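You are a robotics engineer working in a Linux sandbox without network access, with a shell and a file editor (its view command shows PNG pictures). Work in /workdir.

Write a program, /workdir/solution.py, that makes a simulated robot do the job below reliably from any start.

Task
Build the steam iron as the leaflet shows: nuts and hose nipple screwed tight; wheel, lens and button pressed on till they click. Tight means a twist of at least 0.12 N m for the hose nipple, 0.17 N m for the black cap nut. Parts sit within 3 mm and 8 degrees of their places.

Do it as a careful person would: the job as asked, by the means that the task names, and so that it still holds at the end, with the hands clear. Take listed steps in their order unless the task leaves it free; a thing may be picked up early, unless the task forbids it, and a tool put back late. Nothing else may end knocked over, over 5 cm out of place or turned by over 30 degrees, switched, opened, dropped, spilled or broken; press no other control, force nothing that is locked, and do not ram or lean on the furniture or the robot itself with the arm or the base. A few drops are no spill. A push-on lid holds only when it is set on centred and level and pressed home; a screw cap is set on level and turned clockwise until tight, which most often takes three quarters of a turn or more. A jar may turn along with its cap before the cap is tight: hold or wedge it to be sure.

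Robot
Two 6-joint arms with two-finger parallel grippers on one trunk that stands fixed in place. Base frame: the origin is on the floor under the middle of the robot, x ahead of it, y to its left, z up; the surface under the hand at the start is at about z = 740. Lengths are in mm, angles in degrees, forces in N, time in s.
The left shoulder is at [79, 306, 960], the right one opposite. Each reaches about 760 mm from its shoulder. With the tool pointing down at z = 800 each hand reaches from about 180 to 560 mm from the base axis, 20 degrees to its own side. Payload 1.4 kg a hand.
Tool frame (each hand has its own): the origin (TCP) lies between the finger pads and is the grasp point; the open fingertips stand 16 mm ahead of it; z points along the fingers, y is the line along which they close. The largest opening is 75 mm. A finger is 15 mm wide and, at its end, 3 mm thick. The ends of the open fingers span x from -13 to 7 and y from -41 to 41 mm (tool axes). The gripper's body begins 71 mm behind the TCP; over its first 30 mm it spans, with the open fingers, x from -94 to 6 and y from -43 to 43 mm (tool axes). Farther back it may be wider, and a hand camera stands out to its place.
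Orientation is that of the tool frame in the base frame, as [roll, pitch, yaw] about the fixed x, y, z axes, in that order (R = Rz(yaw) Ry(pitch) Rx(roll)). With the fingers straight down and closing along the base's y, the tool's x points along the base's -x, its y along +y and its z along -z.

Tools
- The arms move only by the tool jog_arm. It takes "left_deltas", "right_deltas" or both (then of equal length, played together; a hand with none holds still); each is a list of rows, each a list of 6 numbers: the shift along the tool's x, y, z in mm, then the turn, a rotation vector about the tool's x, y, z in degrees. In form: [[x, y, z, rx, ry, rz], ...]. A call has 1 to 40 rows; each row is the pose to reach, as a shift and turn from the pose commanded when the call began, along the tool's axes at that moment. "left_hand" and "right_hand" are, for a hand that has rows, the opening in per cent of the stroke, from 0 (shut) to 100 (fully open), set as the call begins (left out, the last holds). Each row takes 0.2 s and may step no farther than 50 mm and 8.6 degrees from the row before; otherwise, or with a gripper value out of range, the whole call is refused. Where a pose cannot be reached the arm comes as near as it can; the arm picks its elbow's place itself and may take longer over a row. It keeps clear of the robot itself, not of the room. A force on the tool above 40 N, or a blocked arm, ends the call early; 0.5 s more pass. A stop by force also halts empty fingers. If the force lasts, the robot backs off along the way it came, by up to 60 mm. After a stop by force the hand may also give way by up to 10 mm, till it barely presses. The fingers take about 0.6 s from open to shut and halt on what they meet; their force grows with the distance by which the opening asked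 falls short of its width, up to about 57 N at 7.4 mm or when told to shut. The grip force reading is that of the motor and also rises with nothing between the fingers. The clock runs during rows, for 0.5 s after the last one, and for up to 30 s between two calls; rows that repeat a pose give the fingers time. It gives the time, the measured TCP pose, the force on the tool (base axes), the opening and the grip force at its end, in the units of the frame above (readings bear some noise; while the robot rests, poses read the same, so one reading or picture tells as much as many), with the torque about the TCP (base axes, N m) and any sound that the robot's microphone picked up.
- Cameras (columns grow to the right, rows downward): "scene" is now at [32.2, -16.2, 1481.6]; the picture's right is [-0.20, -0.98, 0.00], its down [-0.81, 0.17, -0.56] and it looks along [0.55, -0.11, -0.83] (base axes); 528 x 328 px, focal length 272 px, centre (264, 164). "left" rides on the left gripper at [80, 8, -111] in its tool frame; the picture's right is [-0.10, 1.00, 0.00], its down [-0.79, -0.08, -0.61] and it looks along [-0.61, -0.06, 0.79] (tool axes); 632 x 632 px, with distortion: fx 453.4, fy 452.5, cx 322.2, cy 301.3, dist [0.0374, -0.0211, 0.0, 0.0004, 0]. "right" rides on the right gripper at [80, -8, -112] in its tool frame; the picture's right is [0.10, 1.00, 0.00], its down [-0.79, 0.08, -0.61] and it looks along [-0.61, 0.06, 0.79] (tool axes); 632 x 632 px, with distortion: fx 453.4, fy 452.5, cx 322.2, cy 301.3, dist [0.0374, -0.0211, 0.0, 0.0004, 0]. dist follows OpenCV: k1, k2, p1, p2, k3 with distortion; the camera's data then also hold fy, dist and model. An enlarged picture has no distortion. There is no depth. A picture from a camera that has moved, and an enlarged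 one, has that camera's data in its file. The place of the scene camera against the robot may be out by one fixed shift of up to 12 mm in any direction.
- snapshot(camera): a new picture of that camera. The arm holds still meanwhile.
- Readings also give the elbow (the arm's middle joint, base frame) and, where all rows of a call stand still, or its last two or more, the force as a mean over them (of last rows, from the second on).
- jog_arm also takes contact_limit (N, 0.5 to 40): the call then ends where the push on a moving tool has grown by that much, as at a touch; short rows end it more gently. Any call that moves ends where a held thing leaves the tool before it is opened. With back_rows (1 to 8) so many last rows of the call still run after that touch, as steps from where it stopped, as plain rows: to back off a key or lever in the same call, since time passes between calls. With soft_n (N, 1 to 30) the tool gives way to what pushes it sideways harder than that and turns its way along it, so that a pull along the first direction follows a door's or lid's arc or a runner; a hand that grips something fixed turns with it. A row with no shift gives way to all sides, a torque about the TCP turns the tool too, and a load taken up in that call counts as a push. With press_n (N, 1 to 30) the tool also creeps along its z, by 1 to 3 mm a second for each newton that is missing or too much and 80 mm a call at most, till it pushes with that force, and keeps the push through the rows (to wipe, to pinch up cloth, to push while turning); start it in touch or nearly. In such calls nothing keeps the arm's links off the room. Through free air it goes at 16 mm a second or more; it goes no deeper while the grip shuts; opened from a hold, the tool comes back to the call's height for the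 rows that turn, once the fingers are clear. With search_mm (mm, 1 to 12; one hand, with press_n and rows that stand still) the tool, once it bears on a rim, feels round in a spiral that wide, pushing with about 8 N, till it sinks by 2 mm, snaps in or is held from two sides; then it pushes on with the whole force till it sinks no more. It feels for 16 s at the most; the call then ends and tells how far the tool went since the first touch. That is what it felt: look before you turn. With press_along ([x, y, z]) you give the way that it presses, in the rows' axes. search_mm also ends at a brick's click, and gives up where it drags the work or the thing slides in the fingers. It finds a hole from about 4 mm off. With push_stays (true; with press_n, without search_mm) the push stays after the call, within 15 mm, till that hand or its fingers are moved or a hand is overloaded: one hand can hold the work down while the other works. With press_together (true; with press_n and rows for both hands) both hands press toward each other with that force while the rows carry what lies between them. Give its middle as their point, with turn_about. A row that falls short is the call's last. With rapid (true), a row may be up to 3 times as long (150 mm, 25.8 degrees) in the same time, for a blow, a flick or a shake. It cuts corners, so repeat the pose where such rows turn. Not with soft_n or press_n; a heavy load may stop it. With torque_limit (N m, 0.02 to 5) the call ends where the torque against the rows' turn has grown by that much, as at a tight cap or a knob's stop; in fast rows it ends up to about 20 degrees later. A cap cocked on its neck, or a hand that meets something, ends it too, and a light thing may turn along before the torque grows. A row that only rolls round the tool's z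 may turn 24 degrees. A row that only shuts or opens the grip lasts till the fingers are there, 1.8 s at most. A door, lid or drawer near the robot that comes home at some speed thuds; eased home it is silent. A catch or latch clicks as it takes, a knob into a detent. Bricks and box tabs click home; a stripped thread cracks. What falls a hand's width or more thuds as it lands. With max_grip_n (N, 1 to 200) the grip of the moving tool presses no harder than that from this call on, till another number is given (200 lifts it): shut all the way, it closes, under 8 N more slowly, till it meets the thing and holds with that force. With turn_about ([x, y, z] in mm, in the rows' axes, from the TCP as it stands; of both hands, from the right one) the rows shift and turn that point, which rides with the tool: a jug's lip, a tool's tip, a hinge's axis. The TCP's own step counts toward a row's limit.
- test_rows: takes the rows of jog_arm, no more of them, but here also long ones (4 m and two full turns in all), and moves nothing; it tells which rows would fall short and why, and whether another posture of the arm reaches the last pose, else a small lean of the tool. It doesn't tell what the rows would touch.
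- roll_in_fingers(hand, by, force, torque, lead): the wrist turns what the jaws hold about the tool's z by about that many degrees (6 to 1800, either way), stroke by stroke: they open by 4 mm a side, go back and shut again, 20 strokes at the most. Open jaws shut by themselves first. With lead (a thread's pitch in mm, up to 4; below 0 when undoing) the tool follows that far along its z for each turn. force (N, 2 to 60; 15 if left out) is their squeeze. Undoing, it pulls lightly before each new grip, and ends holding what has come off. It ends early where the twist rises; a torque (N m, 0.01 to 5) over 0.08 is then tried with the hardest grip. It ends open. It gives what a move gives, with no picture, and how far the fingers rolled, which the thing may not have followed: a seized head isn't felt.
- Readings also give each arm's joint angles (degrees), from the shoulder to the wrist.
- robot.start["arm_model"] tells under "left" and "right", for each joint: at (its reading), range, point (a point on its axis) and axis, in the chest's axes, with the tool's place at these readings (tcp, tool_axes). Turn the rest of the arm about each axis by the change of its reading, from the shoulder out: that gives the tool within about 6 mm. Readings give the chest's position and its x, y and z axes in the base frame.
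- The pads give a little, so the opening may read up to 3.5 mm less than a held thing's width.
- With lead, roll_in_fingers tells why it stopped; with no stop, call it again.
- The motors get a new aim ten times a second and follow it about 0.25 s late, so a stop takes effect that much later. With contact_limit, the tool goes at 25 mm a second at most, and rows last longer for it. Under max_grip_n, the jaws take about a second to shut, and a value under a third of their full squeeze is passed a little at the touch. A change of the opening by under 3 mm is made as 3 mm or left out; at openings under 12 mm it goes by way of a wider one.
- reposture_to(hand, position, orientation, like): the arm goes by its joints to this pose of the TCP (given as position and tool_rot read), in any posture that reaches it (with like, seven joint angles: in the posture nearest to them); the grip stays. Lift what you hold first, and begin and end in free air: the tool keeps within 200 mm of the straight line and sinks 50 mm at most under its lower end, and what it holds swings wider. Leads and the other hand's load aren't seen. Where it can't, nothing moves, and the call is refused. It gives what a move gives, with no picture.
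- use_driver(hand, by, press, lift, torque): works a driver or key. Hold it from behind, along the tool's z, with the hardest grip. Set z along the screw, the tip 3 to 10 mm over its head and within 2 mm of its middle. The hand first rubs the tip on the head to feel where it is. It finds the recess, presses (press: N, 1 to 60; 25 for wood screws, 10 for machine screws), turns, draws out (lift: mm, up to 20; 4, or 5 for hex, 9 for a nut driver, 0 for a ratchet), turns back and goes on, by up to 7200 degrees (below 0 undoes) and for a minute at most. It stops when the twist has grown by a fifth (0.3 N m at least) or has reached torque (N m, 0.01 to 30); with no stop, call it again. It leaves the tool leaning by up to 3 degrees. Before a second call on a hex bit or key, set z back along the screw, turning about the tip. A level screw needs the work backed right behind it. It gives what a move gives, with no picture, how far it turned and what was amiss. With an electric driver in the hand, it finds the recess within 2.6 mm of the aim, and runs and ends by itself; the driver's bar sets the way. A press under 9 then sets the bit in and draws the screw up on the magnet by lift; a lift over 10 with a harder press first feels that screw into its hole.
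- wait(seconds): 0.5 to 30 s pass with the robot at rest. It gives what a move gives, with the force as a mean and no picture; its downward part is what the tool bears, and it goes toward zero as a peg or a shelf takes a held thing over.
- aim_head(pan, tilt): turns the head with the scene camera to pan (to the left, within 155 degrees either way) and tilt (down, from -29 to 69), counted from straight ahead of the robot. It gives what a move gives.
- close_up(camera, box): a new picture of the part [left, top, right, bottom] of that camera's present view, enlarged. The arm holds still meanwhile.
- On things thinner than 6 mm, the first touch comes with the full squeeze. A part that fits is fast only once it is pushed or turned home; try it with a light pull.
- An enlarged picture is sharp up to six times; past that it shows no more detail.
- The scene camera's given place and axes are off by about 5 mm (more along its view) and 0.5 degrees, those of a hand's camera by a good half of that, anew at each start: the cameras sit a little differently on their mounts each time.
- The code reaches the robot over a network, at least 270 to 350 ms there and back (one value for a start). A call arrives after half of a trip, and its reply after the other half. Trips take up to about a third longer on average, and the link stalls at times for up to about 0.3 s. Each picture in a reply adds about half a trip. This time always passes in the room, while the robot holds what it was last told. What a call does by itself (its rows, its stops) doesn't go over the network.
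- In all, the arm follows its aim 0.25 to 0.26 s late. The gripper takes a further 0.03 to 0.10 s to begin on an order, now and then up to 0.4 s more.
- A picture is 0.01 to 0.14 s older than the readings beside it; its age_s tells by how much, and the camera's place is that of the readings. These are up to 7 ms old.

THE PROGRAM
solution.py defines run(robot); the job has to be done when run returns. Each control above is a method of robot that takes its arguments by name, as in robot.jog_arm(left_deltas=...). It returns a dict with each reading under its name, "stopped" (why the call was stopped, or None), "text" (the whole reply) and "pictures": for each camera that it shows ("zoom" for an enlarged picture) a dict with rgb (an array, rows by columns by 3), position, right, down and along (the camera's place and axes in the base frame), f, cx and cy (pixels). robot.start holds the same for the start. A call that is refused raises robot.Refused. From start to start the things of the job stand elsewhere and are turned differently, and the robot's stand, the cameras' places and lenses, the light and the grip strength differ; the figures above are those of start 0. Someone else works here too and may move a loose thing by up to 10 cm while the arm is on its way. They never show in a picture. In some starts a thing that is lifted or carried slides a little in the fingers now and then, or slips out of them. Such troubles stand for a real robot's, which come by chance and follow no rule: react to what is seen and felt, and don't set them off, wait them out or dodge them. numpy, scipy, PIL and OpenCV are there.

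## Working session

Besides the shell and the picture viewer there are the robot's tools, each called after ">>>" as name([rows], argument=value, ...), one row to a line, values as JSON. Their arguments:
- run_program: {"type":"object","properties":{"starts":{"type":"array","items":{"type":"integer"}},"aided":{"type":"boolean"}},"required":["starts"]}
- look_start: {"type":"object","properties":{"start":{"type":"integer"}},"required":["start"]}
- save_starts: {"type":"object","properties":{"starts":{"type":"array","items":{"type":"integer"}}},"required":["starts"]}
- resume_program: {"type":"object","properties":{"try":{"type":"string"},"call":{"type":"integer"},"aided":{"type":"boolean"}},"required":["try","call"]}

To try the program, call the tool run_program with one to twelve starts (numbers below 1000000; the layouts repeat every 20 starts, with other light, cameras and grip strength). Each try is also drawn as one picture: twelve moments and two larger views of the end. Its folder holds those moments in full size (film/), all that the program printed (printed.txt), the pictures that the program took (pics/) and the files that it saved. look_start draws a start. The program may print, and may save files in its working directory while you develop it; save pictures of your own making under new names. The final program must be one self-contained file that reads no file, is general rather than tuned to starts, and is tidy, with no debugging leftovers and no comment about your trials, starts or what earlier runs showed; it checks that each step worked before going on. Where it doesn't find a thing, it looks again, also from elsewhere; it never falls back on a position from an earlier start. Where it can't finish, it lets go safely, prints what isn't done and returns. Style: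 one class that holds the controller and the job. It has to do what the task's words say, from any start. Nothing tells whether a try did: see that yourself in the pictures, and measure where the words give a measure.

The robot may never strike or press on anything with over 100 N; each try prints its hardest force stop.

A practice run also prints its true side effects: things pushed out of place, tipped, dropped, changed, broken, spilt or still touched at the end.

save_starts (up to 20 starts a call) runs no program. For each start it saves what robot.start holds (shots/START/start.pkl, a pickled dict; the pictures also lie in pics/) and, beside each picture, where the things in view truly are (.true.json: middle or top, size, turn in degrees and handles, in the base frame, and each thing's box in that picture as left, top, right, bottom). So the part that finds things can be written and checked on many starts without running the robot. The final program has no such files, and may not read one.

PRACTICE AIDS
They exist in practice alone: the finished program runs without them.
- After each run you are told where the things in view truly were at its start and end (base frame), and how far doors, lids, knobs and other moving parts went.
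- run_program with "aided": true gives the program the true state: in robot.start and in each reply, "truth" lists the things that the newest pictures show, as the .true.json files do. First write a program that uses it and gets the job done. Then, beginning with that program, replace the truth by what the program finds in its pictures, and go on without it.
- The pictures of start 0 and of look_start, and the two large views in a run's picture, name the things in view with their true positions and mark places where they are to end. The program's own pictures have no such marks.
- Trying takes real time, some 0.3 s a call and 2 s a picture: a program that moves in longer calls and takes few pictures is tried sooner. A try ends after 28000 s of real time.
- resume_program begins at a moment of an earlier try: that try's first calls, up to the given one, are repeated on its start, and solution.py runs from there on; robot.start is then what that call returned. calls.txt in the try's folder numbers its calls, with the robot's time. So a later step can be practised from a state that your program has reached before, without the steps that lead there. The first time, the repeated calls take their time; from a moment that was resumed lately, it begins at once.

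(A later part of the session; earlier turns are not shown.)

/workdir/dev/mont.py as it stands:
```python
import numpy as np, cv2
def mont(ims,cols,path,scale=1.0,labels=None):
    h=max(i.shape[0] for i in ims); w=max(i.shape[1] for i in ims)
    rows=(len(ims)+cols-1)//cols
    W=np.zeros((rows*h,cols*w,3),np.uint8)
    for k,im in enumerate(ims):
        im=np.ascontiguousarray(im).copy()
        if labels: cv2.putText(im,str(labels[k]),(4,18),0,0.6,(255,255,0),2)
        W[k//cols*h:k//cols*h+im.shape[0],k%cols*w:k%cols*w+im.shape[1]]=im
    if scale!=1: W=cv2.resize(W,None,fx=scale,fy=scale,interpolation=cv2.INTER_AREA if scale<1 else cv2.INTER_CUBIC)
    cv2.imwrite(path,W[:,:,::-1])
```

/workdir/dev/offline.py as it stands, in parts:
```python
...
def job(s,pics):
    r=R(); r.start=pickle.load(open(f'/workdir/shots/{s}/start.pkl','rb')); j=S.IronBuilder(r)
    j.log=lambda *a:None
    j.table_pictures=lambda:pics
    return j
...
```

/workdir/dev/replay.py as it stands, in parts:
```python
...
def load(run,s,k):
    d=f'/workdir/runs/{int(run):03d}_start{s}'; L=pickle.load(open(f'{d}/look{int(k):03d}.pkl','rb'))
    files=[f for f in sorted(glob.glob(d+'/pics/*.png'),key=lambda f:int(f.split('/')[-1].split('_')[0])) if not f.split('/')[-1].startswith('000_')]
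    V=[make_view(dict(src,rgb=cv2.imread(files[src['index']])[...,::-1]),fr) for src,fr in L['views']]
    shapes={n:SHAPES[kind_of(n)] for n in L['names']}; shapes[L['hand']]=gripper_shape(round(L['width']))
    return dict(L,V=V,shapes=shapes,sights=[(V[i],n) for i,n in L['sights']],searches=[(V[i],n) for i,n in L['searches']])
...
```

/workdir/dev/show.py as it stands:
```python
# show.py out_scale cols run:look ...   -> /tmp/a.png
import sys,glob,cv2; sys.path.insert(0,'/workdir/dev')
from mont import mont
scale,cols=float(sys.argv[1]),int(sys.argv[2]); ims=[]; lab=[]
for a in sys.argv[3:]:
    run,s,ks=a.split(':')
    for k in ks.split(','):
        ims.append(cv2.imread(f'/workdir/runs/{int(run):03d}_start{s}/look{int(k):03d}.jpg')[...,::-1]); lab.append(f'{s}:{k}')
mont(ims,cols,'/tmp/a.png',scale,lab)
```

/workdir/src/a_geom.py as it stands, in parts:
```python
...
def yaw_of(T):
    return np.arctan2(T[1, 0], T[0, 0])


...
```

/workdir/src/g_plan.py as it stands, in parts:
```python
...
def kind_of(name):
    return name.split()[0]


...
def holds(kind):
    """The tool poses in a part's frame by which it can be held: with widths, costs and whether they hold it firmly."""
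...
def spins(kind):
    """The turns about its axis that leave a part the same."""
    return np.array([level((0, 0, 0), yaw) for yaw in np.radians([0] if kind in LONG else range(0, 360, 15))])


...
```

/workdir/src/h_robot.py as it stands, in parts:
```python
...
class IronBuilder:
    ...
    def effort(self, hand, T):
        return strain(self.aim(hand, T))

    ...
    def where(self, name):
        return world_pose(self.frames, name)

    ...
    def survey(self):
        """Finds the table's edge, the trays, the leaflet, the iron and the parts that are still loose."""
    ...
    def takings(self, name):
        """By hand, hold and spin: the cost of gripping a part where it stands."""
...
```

View /tmp/a.png

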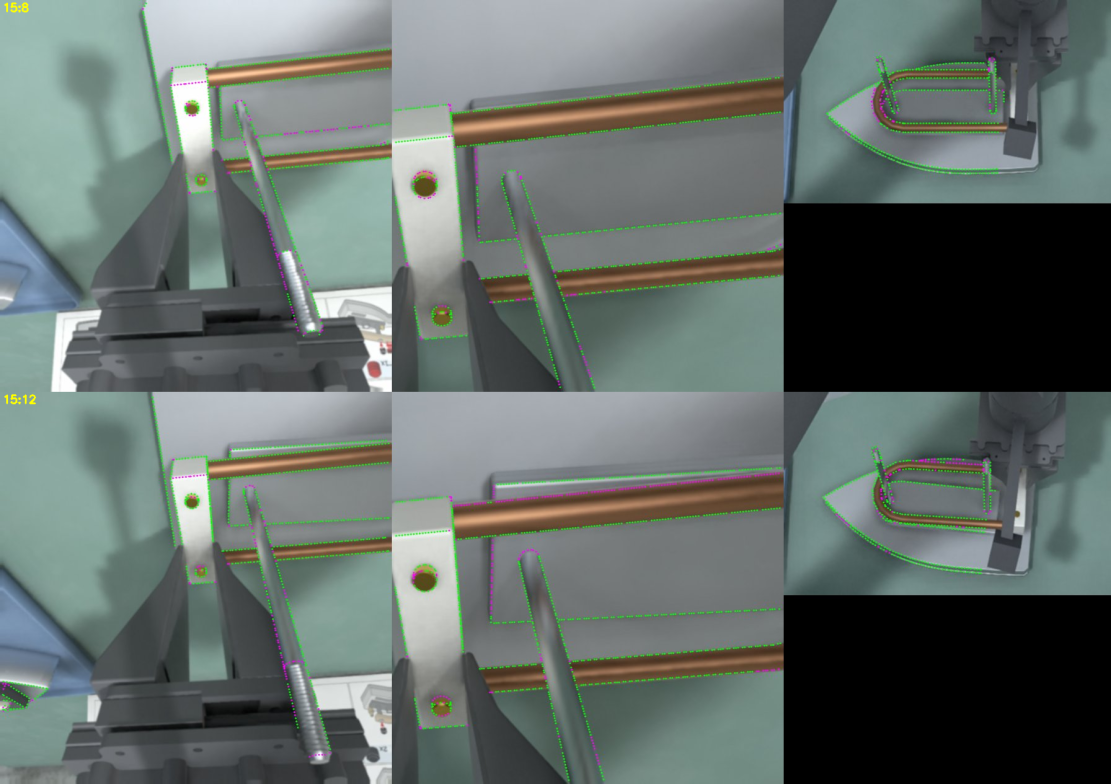

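```bash
cd /workdir && python3 dev/show.py 0.8 2 15:15:4,5; grep -E ' (check|truth|seated|SETBACK|way|entered) ' runs/015_start4/log.txt | sed -n 1,60p | cut -c1-330 | grep -v 'truth' | head -50; grep 'truth' runs/015_start4/log.txt | tail -1 | cut -c1-600
```

```text
 131.5 c61 way element 0 5.44 left 16 0
 212.3 c103 entered element 9.13 [ 0.3  -0.1   1.54 -0.04 -0.28  0.91]
 212.3 c103 seated element -0.13 False
 219.9 c109 check element 0 -2.07 [-0.22  2.2 ] False
 219.9 c109 way plate 1 2.93 left 21 0
 262.6 c130 entered plate 11.80 [-0.01 -0.71  0.06 -0.1   0.16 -0.29]
 269.3 c131 seated plate 29.14 False
 274.7 c137 check plate 1 0.47 [-0.17  0.22] False
 274.7 c137 way fuse 2 1.45 left 0 19
 309.6 c157 entered fuse 1.31 [-0.26  0.48  8.69  0.35 -0.36  0.04]
 354.2 c185 entered fuse 1.50 [-0.25  0.16  8.49  0.52 -0.32 -0.16]
 397.1 c215 entered fuse 1.70 [-0.09 -0.06  8.29  0.17 -0.32  0.08]
 420.6 c221 entered fuse 5.71 [ 0.47  0.26  4.29  0.2  -0.89  0.15]
 427.1 c223 seated fuse 2.67 False
 432.6 c229 check fuse 2 1.97 [-0.18  1.29] False
 432.6 c229 way thermostat 3 4.86 left 5 22
 495.6 c263 entered thermostat 6.96 [ 0.8  -0.09  3.04 -0.19  0.33  0.19]
 495.6 c263 seated thermostat 1.04 False
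 503.3 c269 check thermostat 3 1.34 [0.3 1.3] False
 503.3 c269 way spacer 5 0.48 left 1 2
 546.0 c293 entered spacer 12.88 [ 0.42  0.74 -0.86  0.57 -0.26  0.01]
 553.4 c294 seated spacer -0.99 False
 558.8 c300 check spacer 5 -0.15 [0.88 0.2 ] False
 558.8 c300 way spacer 4 0.69 left 1 20
 607.5 c326 entered spacer 14.76 [-0.21 -0.17 -2.76 -0.05  0.2   0.15]
 615.4 c327 seated spacer -0.41 False
 620.6 c333 check spacer 4 0.33 [-0.05  0.43] False
 620.6 c333 way cover 6 3.61 right 5 0
 693.2 c370 entered cover 6.87 [ 0.08 -0.27  4.79  0.59 -0.55  0.06]
 700.0 c371 seated cover 14.37 False
 705.4 c377 check cover 6 1.06 [-0.52  0.98] False
 705.4 c377 way wheel 7 0.54 left 2 21
 751.0 c399 entered wheel -2.51 [ 1.27 -1.08 11.73 -0.09 -0.61  0.32]
 811.1 c436 entered wheel 0.21 [ 0.25 -0.26  8.98 -0.52 -0.34 -0.02]
 856.6 c466 entered wheel 0.95 [ 0.17  0.26  8.3   0.36 -0.66  0.07]
 881.1 c472 entered wheel 0.47 [-0.28  1.52  8.76  0.07 -0.68 -0.3 ]
 944.6 c509 entered wheel 0.48 [ 0.57  0.36  8.73 -0.11 -0.46  0.53]
1003.1 c543 entered wheel 0.43 [-0.    1.03  8.8   0.03 -0.62  1.13]
1043.0 c570 entered wheel -0.07 [-0.02 -0.08  9.3   0.45 -0.32  0.16]
1067.1 c576 entered wheel -1.31 [ 1.29  0.49 10.44 -1.29  0.39  0.57]
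1067.1 c576 SETBACK 7 the wheel did not go on
1096.8 c593 SETBACK 7 the soleplate or the wheel is not seen where it was
1137.1 c617 SETBACK 7 the left arm was stopped: stopped in row 10 (left hand): the force on the tool passed its limit at 46 N (the readings are from after the stop); the commanded pose is now the measured one
1161.5 c634 SETBACK 7 the soleplate or the wheel is not seen where it was
1202.6 c658 SETBACK 7 the left arm was stopped: stopped in row 9 (left hand): the force on the tool passed its limit at 49 N (the readings are from after the stop); the commanded pose is now the measured one
1225.9 c675 SETBACK 7 the soleplate or the wheel is not seen where it was
1264.9 c699 SETBACK 7 the left arm was stopped: stopped in row 9 (left hand): the force on the tool passed its limit at 45 N (the readings are from after the stop); the commanded pose is now the measured one
 705.4 c377    truth [344.0, 43.0, 811.0] -133.00 element [12.7 -0.4] z[12.0, 37.0] t0 y-132.0 | plate [12.8  1. ] z[23.0, 31.0] t0 y-133.0 | thermostat [12.1  1.7] z[23.0, 68.0] t0 y40.0 | fuse [-13.4   1.2] z[24.0, 45.0] t1 y-144.0 | cover [-0.7  0.7] z[14.0, 69.0] t0 y-132.0 | spacer [59.5  0.8] z[31.0, 47.0] t0 y138.0 | spacer [-34.7   0.5] z[31.0, 47.0] t0 y-118.0
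```

View /tmp/a.png

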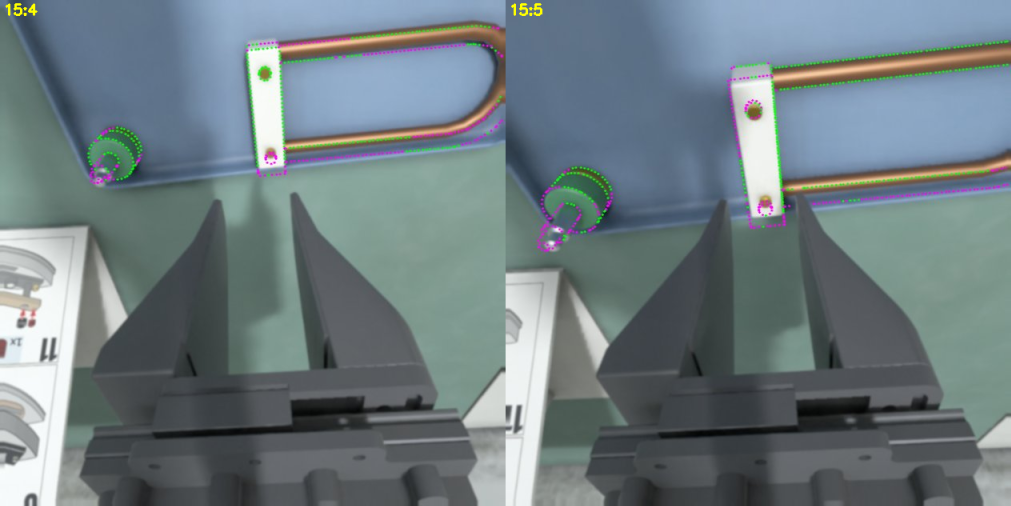

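```bash
cd /workdir && awk '$1>705 && $1<950' runs/015_start4/log.txt | grep -E 'look|hover|entered|text|load moved' | sed -E 's/ (sole|cove|elem|plat|fuse|spac|hand|post|nut |lens|butt|wash|nipp)[0-9]:[0-9./]+//g' | cut -c1-190 | head -48
```

```text
 705.4 c377   look 62 0.9s [0.8  0.83] right hand moved [ 0.13 -0.44 -2.09  0.07  0.04  0.11] whee0:0.75/40 ther0:0.66/11 whee1:0.76/51 ther1:0.74/18 ther2:0.77/10
 719.9 c380   look 63 0.1s [0.78] left hand moved [ 0.35 -0.49 -0.49  0.26 -0.09 -0.14] whee0:0.78/157
 734.7 c386   look 64 0.4s [0.8 0.7] left hand moved [ 0.53  1.19  1.73 -0.32 -0.23 -0.04] whee0:0.70/156 ther0:0.74/10
 734.7 c386      load moved [-0.01 -0.12 -0.25 -0.02 -0.11  0.02]
 740.4 c391   look 65 1.0s [0.81 0.74] left hand moved [ 0.61 -1.21 -0.87  0.03  0.05  0.02] whee0:0.69/96 whee1:0.74/223
 740.4 c391      load moved [ 0.01 -0.09 -0.1  -0.32 -0.25 -0.  ]
 740.4 c391 hover wheel 1.83
 745.3 c395   look 66 1.0s [0.83 0.72] left hand moved [-0.09  0.02  0.24  0.09  0.11  0.  ] whee0:0.63/111 whee1:0.72/274
 745.3 c395      load moved [0.   0.08 0.07 0.13 0.11 0.01]
 745.3 c395 hover wheel 0.56
 751.0 c399   look 67 1.1s [0.83 0.71] left hand moved [-0.49  0.23  0.1   0.06  0.06 -0.26] whee0:0.60/110 whee1:0.71/263
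 751.0 c399      load moved [ 0.04  0.03 -0.02  0.2  -0.27  0.  ]
 751.0 c399 entered wheel -2.51 [ 1.27 -1.08 11.73 -0.09 -0.61  0.32]
 755.5 c400    text jog_arm heard: snap
 765.2 c408   look 68 0.9s [0.79 0.78] left hand moved [ 0.24  0.02 -1.57  0.29  0.2   0.11] whee0:0.69/96 whee1:0.78/225
 765.2 c408      load moved [ 0.02  0.   -0.    0.01 -0.13 -0.  ]
 765.2 c408 hover wheel 1.51
 778.0 c416   look 69 0.9s [0.77 0.78] left hand moved [-0.27 -1.72 -5.23 -0.07  0.39  0.04] whee0:0.68/124 whee1:0.78/292
 778.0 c416      load moved [-0.04 -0.04 -0.07  0.11 -0.04  0.  ]
 778.0 c416 hover wheel 1.08
 790.3 c424   look 70 1.0s [0.72 0.74] left hand moved [ 0.2   0.12 -4.49  0.24  0.2   0.04] whee0:0.65/148 whee1:0.74/355
 790.3 c424      load moved [-0.03 -0.   -0.02  0.11  0.06  0.  ]
 790.3 c424 hover wheel 1.20
 802.6 c432   look 71 1.0s [0.75 0.75] left hand moved [ 0.17 -0.73 -3.34 -0.11  0.23  0.09] whee0:0.66/130 whee1:0.75/306
 802.6 c432      load moved [0.01 0.01 0.   0.05 0.01 0.  ]
 802.6 c432 hover wheel 1.11
 811.1 c436   look 72 1.1s [0.81 0.73] left hand moved [ 0.46  0.55 10.32 -0.73 -0.36  0.02] whee0:0.60/113 whee1:0.73/278
 811.1 c436      load moved [-0.01 -0.02 -0.04 -0.01 -0.05  0.  ]
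 811.1 c436 entered wheel 0.21 [ 0.25 -0.26  8.98 -0.52 -0.34 -0.02]
 817.8 c441   look 73 1.0s [0.77 0.75] left hand moved [-0.53 -0.68 -4.16  0.06 -0.24 -0.17] whee0:0.65/103 whee1:0.75/242
 817.8 c441      load moved [ 0.02 -0.02  0.02 -0.17 -0.07 -0.01]
 817.8 c441 hover wheel 1.12
 830.2 c449   look 74 1.0s [0.75 0.77] left hand moved [-0.15 -0.79 -3.   -0.09  0.05 -0.07] whee0:0.66/97 whee1:0.77/226
 830.2 c449      load moved [ 0.03  0.04  0.02  0.   -0.08  0.  ]
 830.2 c449 hover wheel 1.19
 843.1 c457   look 75 1.0s [0.74 0.77] left hand moved [-0.03 -0.94 -1.98  0.08  0.19  0.07] whee0:0.67/109 whee1:0.77/252
 843.1 c457      load moved [ 0.02  0.01  0.02  0.05 -0.1   0.  ]
 843.1 c457 hover wheel 0.91
 849.6 c462   look 76 1.0s [0.74 0.77] left hand moved [-0.14 -0.63 -1.21  0.04  0.28  0.01] whee0:0.66/109 whee1:0.77/252
 849.6 c462      load moved [ 0.01  0.01 -0.    0.04 -0.04  0.  ]
 849.6 c462 hover wheel 0.92
 856.6 c466   look 77 1.1s [0.73 0.7 ] left hand moved [ 0.84  1.11  9.84  0.29 -0.41 -0.15] whee0:0.61/111 whee1:0.70/274
 856.6 c466      load moved [-0.01 -0.01 -0.03  0.1   0.    0.01]
 856.6 c466 entered wheel 0.95 [ 0.17  0.26  8.3   0.36 -0.66  0.07]
 877.9 c467    text jog_arm the left tool went since the first touch: [-0.1, -0.4, 0.0]
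 881.1 c472   look 78 0.9s [0.83 0.69] left hand moved [-0.13  2.25  4.25  0.41 -0.26  0.13] whee0:0.58/114 whee1:0.69/282
 881.1 c472      load moved [-0.05 -0.04  0.01 -0.26  0.38 -0.  ]
 881.1 c472 entered wheel 0.47 [-0.28  1.52  8.76  0.07 -0.68 -0.3 ]
```

```bash
cd /workdir && for s in 10 14 17; do echo == $s; grep -E -A1 ' stroke ' runs/015_start$s/log.txt | grep -v '^--' | paste - - | sed -E 's/ +[0-9.]+ c[0-9]+ +truth (\[[^]]*\] [-0-9.]+).*/ \1/' | sed -E 's/^ *//; s/ c[0-9]+ stroke//; s/short //; s/torque //' | cut -c1-100 | awk '{ if ($2=="nipple" || $6<5 && $6>0 || $7<-0.2 || $7>0.2) print }' | tail -42 | head -32; done; echo; grep -E -A1 ' stroke ' runs/015_start9/log.txt | grep truth | cut -c1-50 | awk '{print $1,$4,$5,$7}' | uniq -f1 | tr '\n' ';'
```

```text
== 10
721.1 nipple 144 h 4.70 0.58 0.11 w 19.40 False	 [400.0, 87.0, 811.0] -152.00
740.6 nipple 144 h 4.16 0.59 0.11 w 19.70 False	 [400.0, 87.0, 811.0] -152.00
757.1 nipple 144 h 3.64 0.26 0.09 w 19.20 False	 [400.0, 87.0, 811.0] -152.00
774.1 nipple 144 h 3.39 0.79 0.13 w 19.70 False	 [400.0, 86.0, 811.0] -152.00
791.3 nipple 144 h 3.35 0.64 0.12 w 19.60 False	 [400.0, 86.0, 811.0] -152.00
806.4 nipple 144 h 2.39 0.68 0.13 w 19.40 False	 [400.0, 86.0, 811.0] -152.00
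821.9 nipple 144 h 1.82 0.80 0.11 w 19.70 False	 [400.0, 86.0, 811.0] -152.00
838.2 nipple 144 h 1.45 13.55 -0.28 w 19.60 True	 [400.0, 86.0, 811.0] -152.00
860.9 nipple 144 h 0.82 3.43 0.46 w 19.70 False	 [400.0, 86.0, 811.0] -152.00
873.2 nipple 144 h 0.75 135.67 -0.16 w 19.40 True	 [400.0, 86.0, 811.0] -152.00
1405.5 nut 114 h 8.28 0.32 0.11 w 21.90 False	1405.5 c761    truth [401.0, 87.0, 811.0] -152.00 elem
1422.3 nut 114 h 8.09 0.14 0.11 w 21.90 False	1422.3 c765    truth [401.0, 87.0, 811.0] -152.00 elem
1448.3 nut 108 h 7.82 0.32 0.06 w 21.80 False	1448.3 c773    truth [401.0, 87.0, 811.0] -153.00 elem
1538.4 nut 114 h 6.66 0.29 0.15 w 21.90 False	1538.4 c808    truth [401.0, 87.0, 811.0] -153.00 elem
1573.6 nut 114 h 6.22 0.18 0.09 w 21.80 False	1573.6 c816    truth [401.0, 87.0, 811.0] -153.00 elem
1603.3 nut 108 h 5.53 0.21 0.12 w 21.80 False	1603.3 c825    truth [401.0, 87.0, 811.0] -153.00 elem
1619.8 nut 108 h 5.23 0.31 0.13 w 21.90 False	1619.8 c829    truth [401.0, 87.0, 811.0] -153.00 elem
1733.8 nut 240 h 4.23 0.25 0.10 w 21.60 False	1733.8 c876    truth [402.0, 88.0, 811.0] -154.00 cove
1832.8 nut 114 h 2.86 0.34 0.12 w 21.90 False	1832.8 c915    truth [403.0, 89.0, 811.0] -156.00 cove
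1847.4 nut 102 h 2.74 0.52 0.14 w 21.90 False	1847.4 c919    truth [404.0, 90.0, 811.0] -157.00 cove
1905.8 nut 102 h 2.47 0.45 0.10 w 21.90 False	1905.8 c947    truth [404.0, 91.0, 811.0] -158.00 cove
1921.7 nut 102 h 2.28 2.20 0.34 w 21.90 False	1921.7 c953    truth [405.0, 91.0, 811.0] -159.00 cove
1934.9 nut 102 h 2.12 93.08 -0.38 w 21.80 True	1934.9 c960    truth [405.0, 91.0, 811.0] -159.00 cov
1943.8 nut 102 h 1.93 86.08 -0.54 w 21.90 True	1943.8 c966    truth [406.0, 91.0, 811.0] -159.00 cov
1974.7 nut 96 h 2.08 3.89 0.76 w 21.90 False	1974.7 c985    truth [418.0, 128.0, 811.0] 134.00 cover
2027.1 nut 102 h 1.43 93.66 -0.55 w 21.90 True	2027.1 c1017    truth [418.0, 131.0, 811.0] 131.00 co
2042.6 nut 108 h 2.10 4.69 0.80 w 21.90 False	2042.6 c1024    truth [471.0, 128.0, 811.0] 38.00 cove
2100.2 nut 108 h 1.61 99.94 -0.43 w 21.90 True	2100.2 c1056    truth [473.0, 130.0, 811.0] 35.00 cov
2119.2 nut 240 h 1.59 2.75 0.56 w 21.90 False	2119.2 c1063    truth [394.0, 103.0, 811.0] 175.00 cov
2179.3 nut 240 h 1.13 -130.11 -0.62 w 21.80 True	2179.3 c1097    truth [396.0, 103.0, 811.0] 175.00 
2198.6 nut 240 h 1.32 4.95 0.77 w 21.60 False	2198.6 c1104    truth [468.0, 99.0, 811.0] -21.00 cove
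2257.7 nut 234 h 1.31 -136.87 -0.71 w 21.60 True	2257.7 c1137    truth [456.0, 92.0, 811.0] -16.00 c
== 14
811.6 nipple 150 h 4.41 0.71 0.11 w 19.80 False	 [350.0, 58.0, 811.0] -136.00
830.4 nipple 156 h 3.80 0.60 0.10 w 19.60 False	 [350.0, 58.0, 811.0] -136.00
847.5 nipple 156 h 2.80 0.50 0.12 w 19.40 False	 [350.0, 58.0, 811.0] -136.00
864.2 nipple 156 h 2.56 0.67 0.10 w 19.40 False	 [350.0, 58.0, 811.0] -136.00
881.6 nipple 156 h 2.27 0.51 0.04 w 19.40 False	 [350.0, 58.0, 811.0] -136.00
898.4 nipple 156 h 1.38 0.55 0.07 w 19.40 False	 [350.0, 58.0, 811.0] -136.00
915.0 nipple 150 h 1.19 0.74 0.11 w 19.40 False	 [350.0, 58.0, 811.0] -136.00
932.1 nipple 150 h 0.53 3.06 0.54 w 19.80 False	 [350.0, 58.0, 811.0] -136.00
949.0 nipple 150 h 0.58 3.37 0.52 w 19.80 False	 [350.0, 58.0, 811.0] -136.00
965.7 nipple 150 h 0.35 3.34 0.54 w 19.80 False	 [350.0, 58.0, 811.0] -136.00
982.5 nipple 150 h 0.55 3.30 0.52 w 19.80 False	 [350.0, 58.0, 811.0] -136.00
994.1 nipple 150 h 0.55 134.28 -0.17 w 19.20 True	 [350.0, 58.0, 811.0] -136.00
1004.3 nipple 150 h 0.82 133.13 -0.09 w 19.20 True	1004.3 c486    truth [350.0, 58.0, 811.0] -136.00
1373.9 nut 234 h 6.97 0.84 0.12 w 21.70 False	1373.9 c686    truth [350.0, 58.0, 811.0] -136.00 elem
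1446.9 nut 234 h 6.00 0.78 0.15 w 21.50 False	1446.9 c710    truth [351.0, 58.0, 811.0] -136.00 elem
1523.9 nut 234 h 5.23 0.89 0.12 w 21.90 False	1523.9 c742    truth [351.0, 58.0, 811.0] -137.00 elem
1599.2 nut 234 h 3.92 0.80 0.10 w 21.70 False	1599.2 c774    truth [351.0, 58.0, 811.0] -137.00 cove
1623.7 nut 234 h 3.63 0.98 0.12 w 21.70 False	1623.7 c779    truth [351.0, 58.0, 811.0] -137.00 cove
1692.6 nut 234 h 2.66 1.18 0.12 w 21.70 False	1692.6 c802    truth [351.0, 58.0, 811.0] -137.00 cove
1740.9 nut 234 h 1.75 173.70 -0.27 w 21.70 True	1740.9 c818    truth [351.0, 58.0, 811.0] -137.00 co
1761.1 nut 234 h 2.58 3.82 0.71 w 21.70 False	1761.1 c825    truth [352.0, 58.0, 811.0] -139.00 cove
1777.8 nut 234 h 2.18 -134.25 -0.22 w 21.70 True	1777.8 c832    truth [352.0, 58.0, 811.0] -139.00 c
1828.9 nut 234 h 1.21 2.51 0.48 w 21.50 False	1828.9 c859    truth [354.0, 60.0, 811.0] -146.00 cove
1859.8 nut 234 h 2.30 -134.28 -0.27 w 21.90 True	1859.8 c871    truth [355.0, 60.0, 811.0] -150.00 c
1870.5 nut 234 h 2.41 -134.26 -0.30 w 21.90 True	1870.5 c878    truth [355.0, 60.0, 811.0] -150.00 c
1890.5 nut 234 h 2.29 -138.49 -0.65 w 21.90 True	1890.5 c891    truth [355.0, 60.0, 811.0] -150.00 c
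1909.1 nut 234 h 2.38 2.92 0.44 w 21.90 False	1909.1 c898    truth [355.0, 60.0, 811.0] -152.00 cove
1927.1 nut 234 h 2.46 -133.42 -0.44 w 21.90 True	1927.1 c906    truth [355.0, 60.0, 811.0] -152.00 c
1937.5 nut 234 h 2.44 -133.94 -0.47 w 21.90 True	1937.5 c913    truth [355.0, 60.0, 811.0] -152.00 c
1968.1 nut 234 h 2.44 164.02 -0.36 w 21.90 True	1968.1 c932    truth [355.0, 60.0, 811.0] -152.00 co
1981.2 nut 234 h 2.59 -135.36 -0.47 w 21.90 True	1981.2 c939    truth [355.0, 60.0, 811.0] -152.00 c
2029.0 nut 234 h 0.97 -131.97 -0.34 w 21.70 True	2029.0 c968    truth [355.0, 60.0, 811.0] -152.00 c
== 17
801.1 nipple 120 h 5.06 0.29 0.10 w 19.80 False	 [305.0, 68.0, 811.0] -89.00
823.5 nipple 120 h 4.77 0.10 0.12 w 19.60 False	 [305.0, 68.0, 811.0] -89.00
841.0 nipple 120 h 4.51 0.25 0.09 w 19.40 False	 [305.0, 68.0, 811.0] -89.00
862.0 nipple 120 h 4.10 -0.19 0.12 w 19.60 False	 [305.0, 68.0, 811.0] -89.00
887.0 nipple 120 h 3.61 -0.05 0.09 w 19.80 False	 [305.0, 68.0, 811.0] -89.00
904.6 nipple 120 h 2.79 -0.10 0.13 w 19.80 False	 [305.0, 68.0, 811.0] -89.00
927.4 nipple 120 h 2.18 -0.07 0.10 w 19.40 False	 [305.0, 68.0, 811.0] -89.00
946.1 nipple 120 h 1.63 0.29 0.11 w 19.60 False	 [305.0, 68.0, 811.0] -89.00
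964.4 nipple 120 h 1.24 0.24 0.08 w 19.60 False	 [305.0, 68.0, 811.0] -89.00
981.1 nipple 120 h 0.96 2.71 0.48 w 19.60 False	 [305.0, 68.0, 811.0] -89.00
994.6 nipple 120 h 0.78 98.92 -0.10 w 19.40 True	 [305.0, 68.0, 811.0] -89.00
1007.6 nipple 120 h 0.34 99.15 -0.06 w 19.40 True	1007.6 c497    truth [305.0, 68.0, 811.0] -89.00 e
1398.5 nut 240 h 5.87 0.77 0.09 w 21.90 False	1398.5 c711    truth [305.0, 69.0, 811.0] -89.00 eleme
1422.2 nut 240 h 5.01 0.41 0.09 w 21.90 False	1422.2 c717    truth [305.0, 69.0, 811.0] -89.00 eleme
1457.9 nut 240 h 4.02 0.42 0.11 w 21.90 False	1457.9 c729    truth [305.0, 69.0, 811.0] -89.00 eleme
1497.8 nut 240 h 3.15 0.62 0.10 w 21.90 False	1497.8 c744    truth [305.0, 69.0, 811.0] -89.00 eleme
1521.8 nut 240 h 2.71 0.78 0.14 w 21.70 False	1521.8 c750    truth [305.0, 69.0, 811.0] -89.00 eleme
1555.7 nut 234 h 1.69 0.77 0.10 w 21.90 False	1555.7 c759    truth [305.0, 69.0, 811.0] -89.00 eleme
1584.7 nut 126 h 0.84 0.52 0.05 w 0.00 False	1584.7 c767    truth [305.0, 69.0, 811.0] -89.00 elemen
1615.9 nut 240 h 2.20 1.70 0.05 w 0.00 False	1615.9 c776    truth [313.0, 74.0, 811.0] -94.00 elemen
1642.0 nut 240 h 1.89 0.74 0.10 w 21.70 False	1642.0 c782    truth [313.0, 74.0, 811.0] -94.00 eleme
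1699.7 nut 240 h 1.09 0.68 0.11 w 21.70 False	1699.7 c808    truth [313.0, 74.0, 811.0] -94.00 cover
1724.5 nut 240 h 0.42 2.76 0.50 w 21.90 False	1724.5 c814    truth [313.0, 74.0, 811.0] -94.00 cover
1749.2 nut 240 h -0.38 2.88 0.53 w 21.90 False	1749.2 c820    truth [313.0, 74.0, 811.0] -94.00 cove
1769.6 nut 240 h -0.44 130.08 -0.37 w 21.70 True	1769.6 c825    truth [313.0, 74.0, 811.0] -94.00 co
1791.7 nut 240 h 0.61 3.21 0.54 w 21.90 False	1791.7 c832    truth [313.0, 74.0, 811.0] -94.00 cover
1816.9 nut 240 h 0.57 3.12 0.55 w 21.90 False	1816.9 c839    truth [313.0, 74.0, 811.0] -94.00 cover
1841.6 nut 240 h 0.62 3.36 0.52 w 21.70 False	1841.6 c846    truth [313.0, 74.0, 811.0] -95.00 cover
1863.7 nut 240 h 0.62 136.64 -0.60 w 21.90 True	1863.7 c852    truth [313.0, 74.0, 811.0] -95.00 cov
1937.1 nut 240 h 6.33 1.00 0.09 w 21.70 False	1937.1 c889    truth [313.0, 73.0, 811.0] -95.00 cover
1961.1 nut 240 h 5.86 1.07 0.10 w 21.70 False	1961.1 c895    truth [313.0, 73.0, 811.0] -95.00 cover
1985.6 nut 240 h 5.22 1.18 0.05 w 21.90 False	1985.6 c900    truth [313.0, 73.0, 811.0] -95.00 cover

701.0 [339.0, 61.0, -136.00;785.7 [339.0, 61.0, -137.00;1356.4 [339.0, 61.0, -136.00;1418.8 [338.0, 62.0, -136.00;1441.8 [339.0, 61.0, -136.00;1672.5 [339.0, 61.0, -137.00;1752.9 [340.0, 62.0, -138.00;1763.0 [339.0, 62.0, -138.00;1829.5 [339.0, 62.0, -139.00;1959.6 [339.0, 61.0, -139.00;2434.2 [339.0, 61.0, -140.00;2531.7 [338.0, 61.0, -141.00;
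```

```bash
cd /workdir && awk '$1>1555 && $1<1645' runs/015_start17/log.txt | grep -v truth | sed -E 's/ (elem|plat|fuse|spac|post|lens|butt|wash|nipp|whee|ther)[0-9]:[0-9./]+//g' | cut -c1-210
```

```text
1555.7 c759    drive left 43 left deg [0.2, 0.4, 0.38, -0.59, 0.61, 0.97] mm [-0.14 -0.   -4.15] F [5.6, -2.4, 1.8] w 21.90
1555.7 c759 stroke nut 234 h 1.69 short 0.77 torque 0.10 w 21.90 False
1564.3 c760    drive left 38 left deg [0.11, -0.04, 0.1, 0.1, -0.19, 0.04] mm [ 0.44  2.65 -0.57] F [6.5, -2.9, 0.2] w 29.80
1564.3 c761   look 139 0.4s [0.78 0.67] left hand moved [-0.15  0.14 -0.07 -0.09  0.02  0.04] nut 0:0.69/23 cove0:0.87/207 hand0:0.77/195 nut 0:0.67/105
1567.3 c762    drive left 3 left deg [0.12, 0.12, 0.29, 0.41, -0.26, -0.04] mm [-1.19  4.26 -2.52] F [2.1, -3.6, -1.5] w 29.80
1569.1 c763    drive left 3 left deg [-0.13, -0.31, -0.03, 0.0, -0.25, -0.08] mm [-0.49 -1.22  1.9 ] F [-3.1, 1.7, 0.1] w 29.80
1570.8 c764    drive left 3 left deg [-0.1, 0.14, 0.18, 0.03, 0.01, 0.13] mm [-2.78  0.09 -1.75] F [-4.2, 0.8, -2.8] w 29.80
1572.6 c765    drive left 3 left deg [-0.11, 0.18, 0.34, -0.02, -0.08, -0.74] mm [-1.67 -0.06 -2.29] F [-6.2, 4.4, -2.3] w 29.80
1574.2 c766    drive left 3 left deg [0.23, 0.07, -0.27, 0.01, 0.14, 0.09] mm [ 1.1  -0.48  0.94] F [-5.5, 3.5, 0.6] w 29.80
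1584.7 c767    drive left 25 left deg [0.27, 0.63, -0.11, -3.5, 1.23, 0.88] mm [  8.27 -11.92  -2.94] F [3.6, -3.1, 3.3] w 0.00
1584.7 c767 stroke nut 126 h 0.84 short 0.52 torque 0.05 w 0.00 False
1590.8 c768    drive left 25 left deg [1.0, 0.08, 0.04, -2.66, -4.49, 0.71] mm [20.55  6.84 -3.16] F [1.6, -7.3, 0.7] w 29.60
1590.8 c769   look 140 0.6s [0.71 0.71] left hand moved [-1.77 -1.23  0.53 -0.09 -0.27 -0.13] sole0:0.83/154 cove0:0.73/317 hand0:0.70/143 nut 0:0.71/23
1593.9 c770    drive left 3 left deg [0.0, -0.1, 0.17, -0.31, -0.12, -0.32] mm [ 1.71  0.22 -0.6 ] F [5.0, -4.4, 0.7] w 30.00
1595.6 c771    drive left 3 left deg [0.27, 0.26, -0.23, 0.0, 0.02, 0.14] mm [ 2.34  0.68 -0.49] F [-5.2, 5.7, -1.3] w 30.00
1597.3 c772    drive left 3 left deg [-0.04, -0.17, 0.11, -0.15, 0.08, 0.11] mm [-1.19 -1.08  0.43] F [4.1, -4.9, 0.4] w 30.00
1599.1 c773    drive left 3 left deg [-0.17, 0.07, -0.29, 0.22, 0.22, -0.4] mm [-1.13 -2.03  1.25] F [-5.1, 2.6, -0.7] w 30.00
1600.8 c774    drive left 3 left deg [-0.06, 0.02, 0.0, 0.0, -0.07, -0.42] mm [-0.96 -0.5  -0.39] F [2.9, -2.8, -2.3] w 30.00
1615.9 c776    drive left 44 left deg [-0.84, 0.55, 0.29, 1.07, 4.97, 0.74] mm [-17.11  -8.85  -9.35] F [6.3, -2.7, 2.5] w 0.00
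1615.9 c776 stroke nut 240 h 2.20 short 1.70 torque 0.05 w 0.00 False
1626.1 c778    drive left 40 left deg [-0.02, 0.19, -0.42, 0.48, -0.26, 0.01] mm [0.98 1.66 0.39] F [5.3, -1.5, -0.3] w 30.00
1626.1 c779   look 141 0.4s [0.77 0.62] left hand moved [ 0.31  0.54  0.47  0.05 -0.05 -0.04] nut 0:0.77/17 cove0:0.86/161 hand0:0.77/146 nut 0:0.62/107
1629.3 c780    drive left 5 left deg [0.14, -0.05, 0.04, 0.0, 0.0, 0.43] mm [0.55 1.53 0.08] F [1.0, 1.9, -0.8] w 30.00
1642.0 c782    drive left 44 left deg [-0.04, 0.47, 0.05, -0.17, 0.49, 0.7] mm [-2.11 -2.31 -3.13] F [2.8, -4.7, 2.2] w 21.70
1642.0 c782 stroke nut 240 h 1.89 short 0.74 torque 0.10 w 21.70 False
1642.0 c782 SETBACK 15 the nut did not get tight
1643.3 c783    drive left 1 left deg [0.0, 0.05, -0.16, 0.08, 0.0, -0.39] mm [-0.27 -0.18  0.34] F [-1.2, -0.9, 0.0] w 21.70
```

```bash
cd /workdir && f() { n=$(grep -n "SETBACK.*$2" runs/015_start$1/log.txt | head -1 | cut -d: -f1); sed -n "$((n-$3)),$((n+$4))p" runs/015_start$1/log.txt | cut -c1-$5; echo; }; f 14 'get down' 12 0 190;  grep -E ' (check|seated|entered|truth) ' runs/015_start17/log.txt | sed -n 4,16p | cut -c1-200; echo; for s in 1 9 14 17 10; do grep -E ' (entered) ' runs/015_start$s/log.txt | awk '{printf "%s:%s ", substr($4,1,4),$5}'; echo; done
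```

```text
 104.9 c56    drive left 26 left deg [0.08, -0.32, -0.5, 0.32, 0.1, 0.12] mm [1.15 1.52 4.4 ] F [16.3, 0.0, 0.1] w 27.40
 104.9 c57   look 5 0.3s [0.76] left hand moved [-17.17 -16.2    7.48   0.94  -0.92  -3.17] elem0:0.76/360 ther0:0.53/50
 108.1 c58    drive left 7 left deg [0.12, 0.84, -0.56, 0.0, 0.0, -0.25] mm [-0.41 -0.34 -4.46] F [-16.5, -0.5, 1.6] w 27.40
 108.1 c59   look 6 0.1s [0.76] left hand moved [ 0.76 -0.21 -0.27  0.11 -0.09  0.12] elem0:0.76/379
 110.6 c60    drive left 4 left deg [0.08, -0.03, -0.74, 0.41, -0.07, -0.02] mm [ 1.72 -0.32  3.62] F [4.5, -0.8, 1.4] w 27.40
 112.7 c61    drive left 5 left deg [0.0, -0.25, 0.28, 0.0, 0.0, 0.23] mm [-0.51 -0.02  0.6 ] F [1.2, -1.2, -3.0] w 27.40
 114.8 c62    drive left 5 left deg [0.08, -0.31, 1.72, -1.33, -0.07, -0.19] mm [-2.26  1.08 -4.48] F [1.3, 0.8, 4.9] w 27.40
 116.8 c63    drive left 5 left deg [0.0, 0.76, -0.5, 0.06, 0.0, 0.42] mm [-0.79  0.79 -4.27] F [-14.7, -0.5, 1.7] w 27.40
 118.9 c64    drive left 5 left deg [0.0, 0.45, 0.29, -0.37, 0.0, 0.33] mm [-1.88  0.08 -4.69] F [-3.4, -0.8, 3.5] w 27.40
 121.0 c65    drive left 5 left deg [0.0, 0.51, 0.02, 0.0, 0.0, 0.25] mm [-1.81  0.09 -3.95] F [-0.8, 0.0, 4.4] w 27.40
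 123.0 c66    drive left 5 left deg [0.0, 0.47, 0.1, 0.0, 0.0, 0.07] mm [-1.87  0.09 -3.94] F [-0.7, 0.2, 3.8] w 27.40
 124.7 c67    drive left 3 left deg [0.0, 0.74, -0.51, 0.07, 0.0, 0.0] mm [-0.7  -0.16 -4.  ] F [-15.6, 0.2, 4.7] w 27.40
 124.7 c67 SETBACK 0 the fingers did not get down to the element

 139.1 c78    truth [305.0, 69.0, 811.0] -89.00 element [13.  -0.2] z[12.0, 37.0] t0 y-89.0
 206.1 c115 entered plate 11.87 [-0.36 -0.95  0.03  0.12 -0.12  0.05]
 213.1 c116 seated plate 28.53 False
 218.3 c122 check plate 1 2.45 [1.39 0.33] False
 218.3 c122    truth [305.0, 69.0, 811.0] -89.00 element [13.  -0.2] z[12.0, 37.0] t0 y-89.0 | plate [13.   0.8] z[23.0, 31.0] t0 y-89.0
 245.2 c135 check plate 1 3.17 [ 1.43 -0.03] False
 245.2 c135    truth [305.0, 69.0, 811.0] -89.00 element [13.  -0.2] z[12.0, 37.0] t0 y-89.0 | plate [13.   0.8] z[23.0, 31.0] t0 y-89.0
 266.4 c147 check plate 1 2.71 [1.45 0.05] False
 266.4 c147    truth [305.0, 69.0, 811.0] -89.00 element [13.  -0.2] z[12.0, 37.0] t0 y-89.0 | plate [13.   0.8] z[23.0, 31.0] t0 y-89.0
 308.2 c175 check plate 1 2.26 [1.3  0.11] False
 308.2 c175    truth [305.0, 69.0, 811.0] -89.00 element [13.  -0.2] z[12.0, 37.0] t0 y-89.0 | plate [13.   0.8] z[23.0, 31.0] t0 y-89.0
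 330.9 c188 check plate 1 1.72 [1.21 0.21] False
 330.9 c188    truth [305.0, 69.0, 811.0] -89.00 element [13.  -0.2] z[12.0, 37.0] t0 y-89.0 | plate [14.   0.8] z[23.0, 31.0] t0 y-89.0

elem:7.41 plat:12.91 fuse:1.54 fuse:1.00 fuse:1.17 fuse:5.88 ther:7.21 spac:12.38 spac:13.91 cove:-2.92 cove:7.34 whee:3.58 lens:5.18 nipp:4.75 post:1.80 post:1.86 post:1.74 post:13.20 post:11.62 hand:10.87 wash:10.52 
elem:9.03 plat:13.58 fuse:2.90 ther:7.08 spac:12.91 spac:12.81 cove:-3.48 cove:7.20 whee:-0.11 whee:3.72 lens:4.82 nipp:4.94 post:4.02 post:5.03 post:11.18 hand:9.02 wash:5.61 wash:-0.57 wash:10.44 nut:5.76 nut:5.42 butt:4.89 
elem:5.17 plat:13.47 fuse:3.70 ther:6.87 spac:13.44 spac:12.03 cove:10.10 whee:3.33 lens:2.12 lens:4.50 nipp:4.30 post:10.22 post:11.62 hand:6.37 wash:10.69 wash:8.56 nut:5.87 nut:6.08 butt:5.38 
elem:7.97 plat:11.87 fuse:2.88 ther:6.73 spac:15.88 spac:10.90 cove:6.45 whee:3.99 lens:5.17 nipp:4.93 post:8.52 post:13.71 hand:9.23 wash:9.86 wash:9.16 nut:6.19 nut:5.47 
elem:10.22 plat:10.05 fuse:0.87 fuse:0.79 fuse:0.84 fuse:5.59 ther:7.10 spac:12.47 spac:15.65 cove:-3.31 cove:8.67 whee:3.90 lens:4.45 nipp:4.89 post:14.41 post:10.50 hand:4.41 hand:9.57 wash:-0.44 wash:1.04 wash:10.35 wash:1.00 wash:0.73 wash:10.65 nut:4.97 nut:5.43 
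```

```bash
cd /workdir && python3 - <<'E'
import json,glob,numpy as np
for s in range(20):
    th={}
    for f in glob.glob(f'shots/{s}/pics/*.true.json'):
        d=json.load(open(f)); d=d['things'] if isinstance(d,dict) else d
        for t in d: th[t['name']]=t
    def r(n,side):
        if n not in th: return '%s ?'%n
        c=np.array(th[n]['centre']); return '%s (%d,%d) y%d r%d'%(n.split()[-1][:5],c[0],c[1],th[n]['yaw'],np.hypot(c[0]-60,c[1]-300*side))
    print(s,r('steel cover',-1),'|',r('cork handle',-1),'|',r('heating element',1),'|',r('thermostat',1),'|',r('pressure plate',1))
E
ls runs/007_start11
```

```text
0 cover (596,-439) y-88 r553 | handl (486,-417) y-88 r441 | eleme (615,243) y-90 r557 | therm (703,196) y155 r651 | plate (522,253) y-90 r464
1 cover (446,-254) y-84 r388 | handl (334,-241) y-84 r280 | eleme (459,340) y-82 r401 | therm (501,235) y-69 r445 | plate (367,338) y-82 r309
2 cover (551,-170) y-92 r507 | handl (442,-141) y-92 r413 | eleme (566,467) y-94 r532 | therm (691,403) y-33 r639 | plate (475,485) y-94 r454
3 cover (502,-248) y-83 r445 | handl (390,-237) y-83 r335 | eleme (520,397) y-80 r470 | therm (583,269) y142 r523 | plate (428,392) y-80 r379
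4 cover (480,-230) y82 r425 | handl (396,-213) y-96 r347 | eleme (533,460) y-92 r499 | therm (678,396) y100 r625 | plate (441,474) y-92 r418
5 cover (500,-344) y-89 r442 | handl (389,-322) y-89 r329 | eleme (527,318) y-89 r467 | thermostat ? | plate (435,328) y-89 r376
6 cover (674,-435) y-94 r628 | handl (566,-403) y-94 r516 | eleme (662,270) y-84 r602 | therm (791,192) y-16 r738 | plate (570,271) y-84 r510
7 cover (574,-211) y-90 r521 | handl (464,-185) y-90 r420 | eleme (555,468) y-90 r522 | thermostat ? | plate (463,479) y-90 r440
8 cover (493,-335) y-90 r434 | handl (383,-310) y-90 r323 | eleme (521,313) y-90 r461 | therm (606,164) y96 r562 | plate (416,295) y-88 r356
9 cover (455,-246) y-90 r398 | handl (345,-221) y-90 r295 | eleme (474,388) y-90 r423 | therm (553,377) y43 r498 | plate (381,399) y-90 r335
10 cover (571,-157) y-90 r530 | handl (461,-131) y-90 r435 | eleme (556,469) y-86 r524 | therm (703,383) y-137 r648 | plate (463,473) y-86 r438
11 cover (582,-232) y89 r526 | handl (500,-222) y-90 r446 | eleme (610,309) y-88 r550 | therm (808,230) y133 r751 | plate (518,317) y-88 r458
12 cover (512,-262) y-95 r453 | handl (404,-227) y-95 r351 | eleme (530,387) y-90 r477 | therm (566,271) y-133 r506 | plate (438,398) y-90 r390
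13 cover (590,-248) y-87 r532 | handl (479,-229) y-87 r424 | eleme (623,361) y-90 r566 | therm (763,393) y50 r709 | plate (531,372) y-90 r476
14 cover (501,-253) y-90 r443 | handl (390,-228) y-90 r337 | eleme (515,366) y-94 r459 | thermostat ? | plate (424,382) y-94 r373
15 cover (475,-295) y-88 r415 | handl (364,-273) y-88 r305 | eleme (483,408) y-86 r436 | thermostat ? | plate (371,391) y-85 r324
16 cover (589,-227) y-87 r534 | handl (478,-208) y-87 r428 | eleme (633,386) y-97 r579 | therm (640,243) y99 r582 | plate (543,407) y-97 r494
17 cover (500,-247) y-87 r443 | handl (389,-227) y-87 r337 | eleme (517,408) y-82 r469 | therm (515,259) y16 r456 | plate (425,406) y-82 r380
18 cover (508,-239) y-94 r452 | handl (400,-207) y-94 r352 | eleme (511,486) y-85 r487 | therm (681,382) y135 r626 | plate (418,488) y-85 r404
19 cover (526,-248) y-93 r468 | handl (417,-218) y-93 r366 | eleme (513,414) y-85 r467 | therm (478,261) y-142 r419 | plate (421,417) y-85 r379
calls.txt
film
film.png
pics
printed.txt
solution.py
```

```bash
cd /workdir && cat > /tmp/t.py <<'E'
import sys; sys.path.insert(0,'/workdir/dev'); sys.argv=['x']
from offline import *
np.set_printoptions(precision=1,suppress=True,linewidth=200)
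for s in (0,6,13):
    pics,_=pickle.load(open(f'/workdir/runs/007_start{s}/data.pkl','rb'))
    j=job(s,[p for k,p in pics.items() if k!='full']); j.survey()
    for name in ('cover 6','thermostat 3'):
        kind=S.kind_of(name); T=j.where(name); g,w,c,firm=S.holds(kind)
        tools=T@S.spins(kind)@g[:,None]; tk=j.takings(name)
        print(s,name,T[:3,3],np.degrees(S.yaw_of(T)))
        for h in S.SIDE:
            e=j.effort(h,tools).min(1)
            print('  ',h,[(k,round(np.degrees(np.arcsin(g[k][2,0]))),round(e[k],1),round(tk[h][k].min(),1)) for k in np.flatnonzero(np.isfinite(e))])
E
python3 /tmp/t.py | sed 's/np.int64//g; s/np.float64//g'
```

```text
0 cover 6 [ 590.4 -459.3  744. ] -88.45273878823217
   left []
   right [((3), 13, (2.8), (inf)), ((8), -35, (2.0), (9.5)), ((10), -44, (0.9), (8.8)), ((12), -50, (0.7), (9.6)), ((14), -55, (0.6), (10.7)), ((24), -35, (2.8), (inf)), ((26), -44, (0.9), (8.3)), ((28), -50, (0.5), (8.7)), ((30), -55, (0.3), (9.6)), ((42), -44, (1.2), (9.3)), ((44), -50, (0.5), (9.2)), ((46), -55, (0.2), (9.9)), ((59), -44, (0.8), (14.4)), ((61), -50, (0.0), (14.0)), ((63), -55, (0.0), (15.3))]
0 thermostat 3 [700.1 189.4 740. ] 15.693503850473965
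   left [((5), -44, (0.0), (4.9)), ((6), -50, (0.0), (6.3)), ((7), -55, (0.0), (inf)), ((13), -44, (0.0), (6.2)), ((14), -50, (0.0), (7.6)), ((15), -55, (0.0), (8.8))]
   right []
6 cover 6 [ 682.9 -435.8  744. ] -93.73363150791202
   left []
   right []
6 thermostat 3 [802.3 211.1 740. ] 15.22586043858764
   left []
   right []
13 cover 6 [ 585.4 -266.3  744. ] -86.68554498953515
   left []
   right [((55), -24, (0.4), (10.2)), ((57), -35, (0.0), (10.8)), ((59), -44, (0.0), (12.6)), ((61), -50, (0.0), (14.0)), ((63), -55, (0.0), (15.3))]
13 thermostat 3 [753.4 382.2 740. ] 27.75174701864762
   left [((7), -55, (0.4), (inf)), ((15), -55, (0.4), (9.6))]
   right []
```

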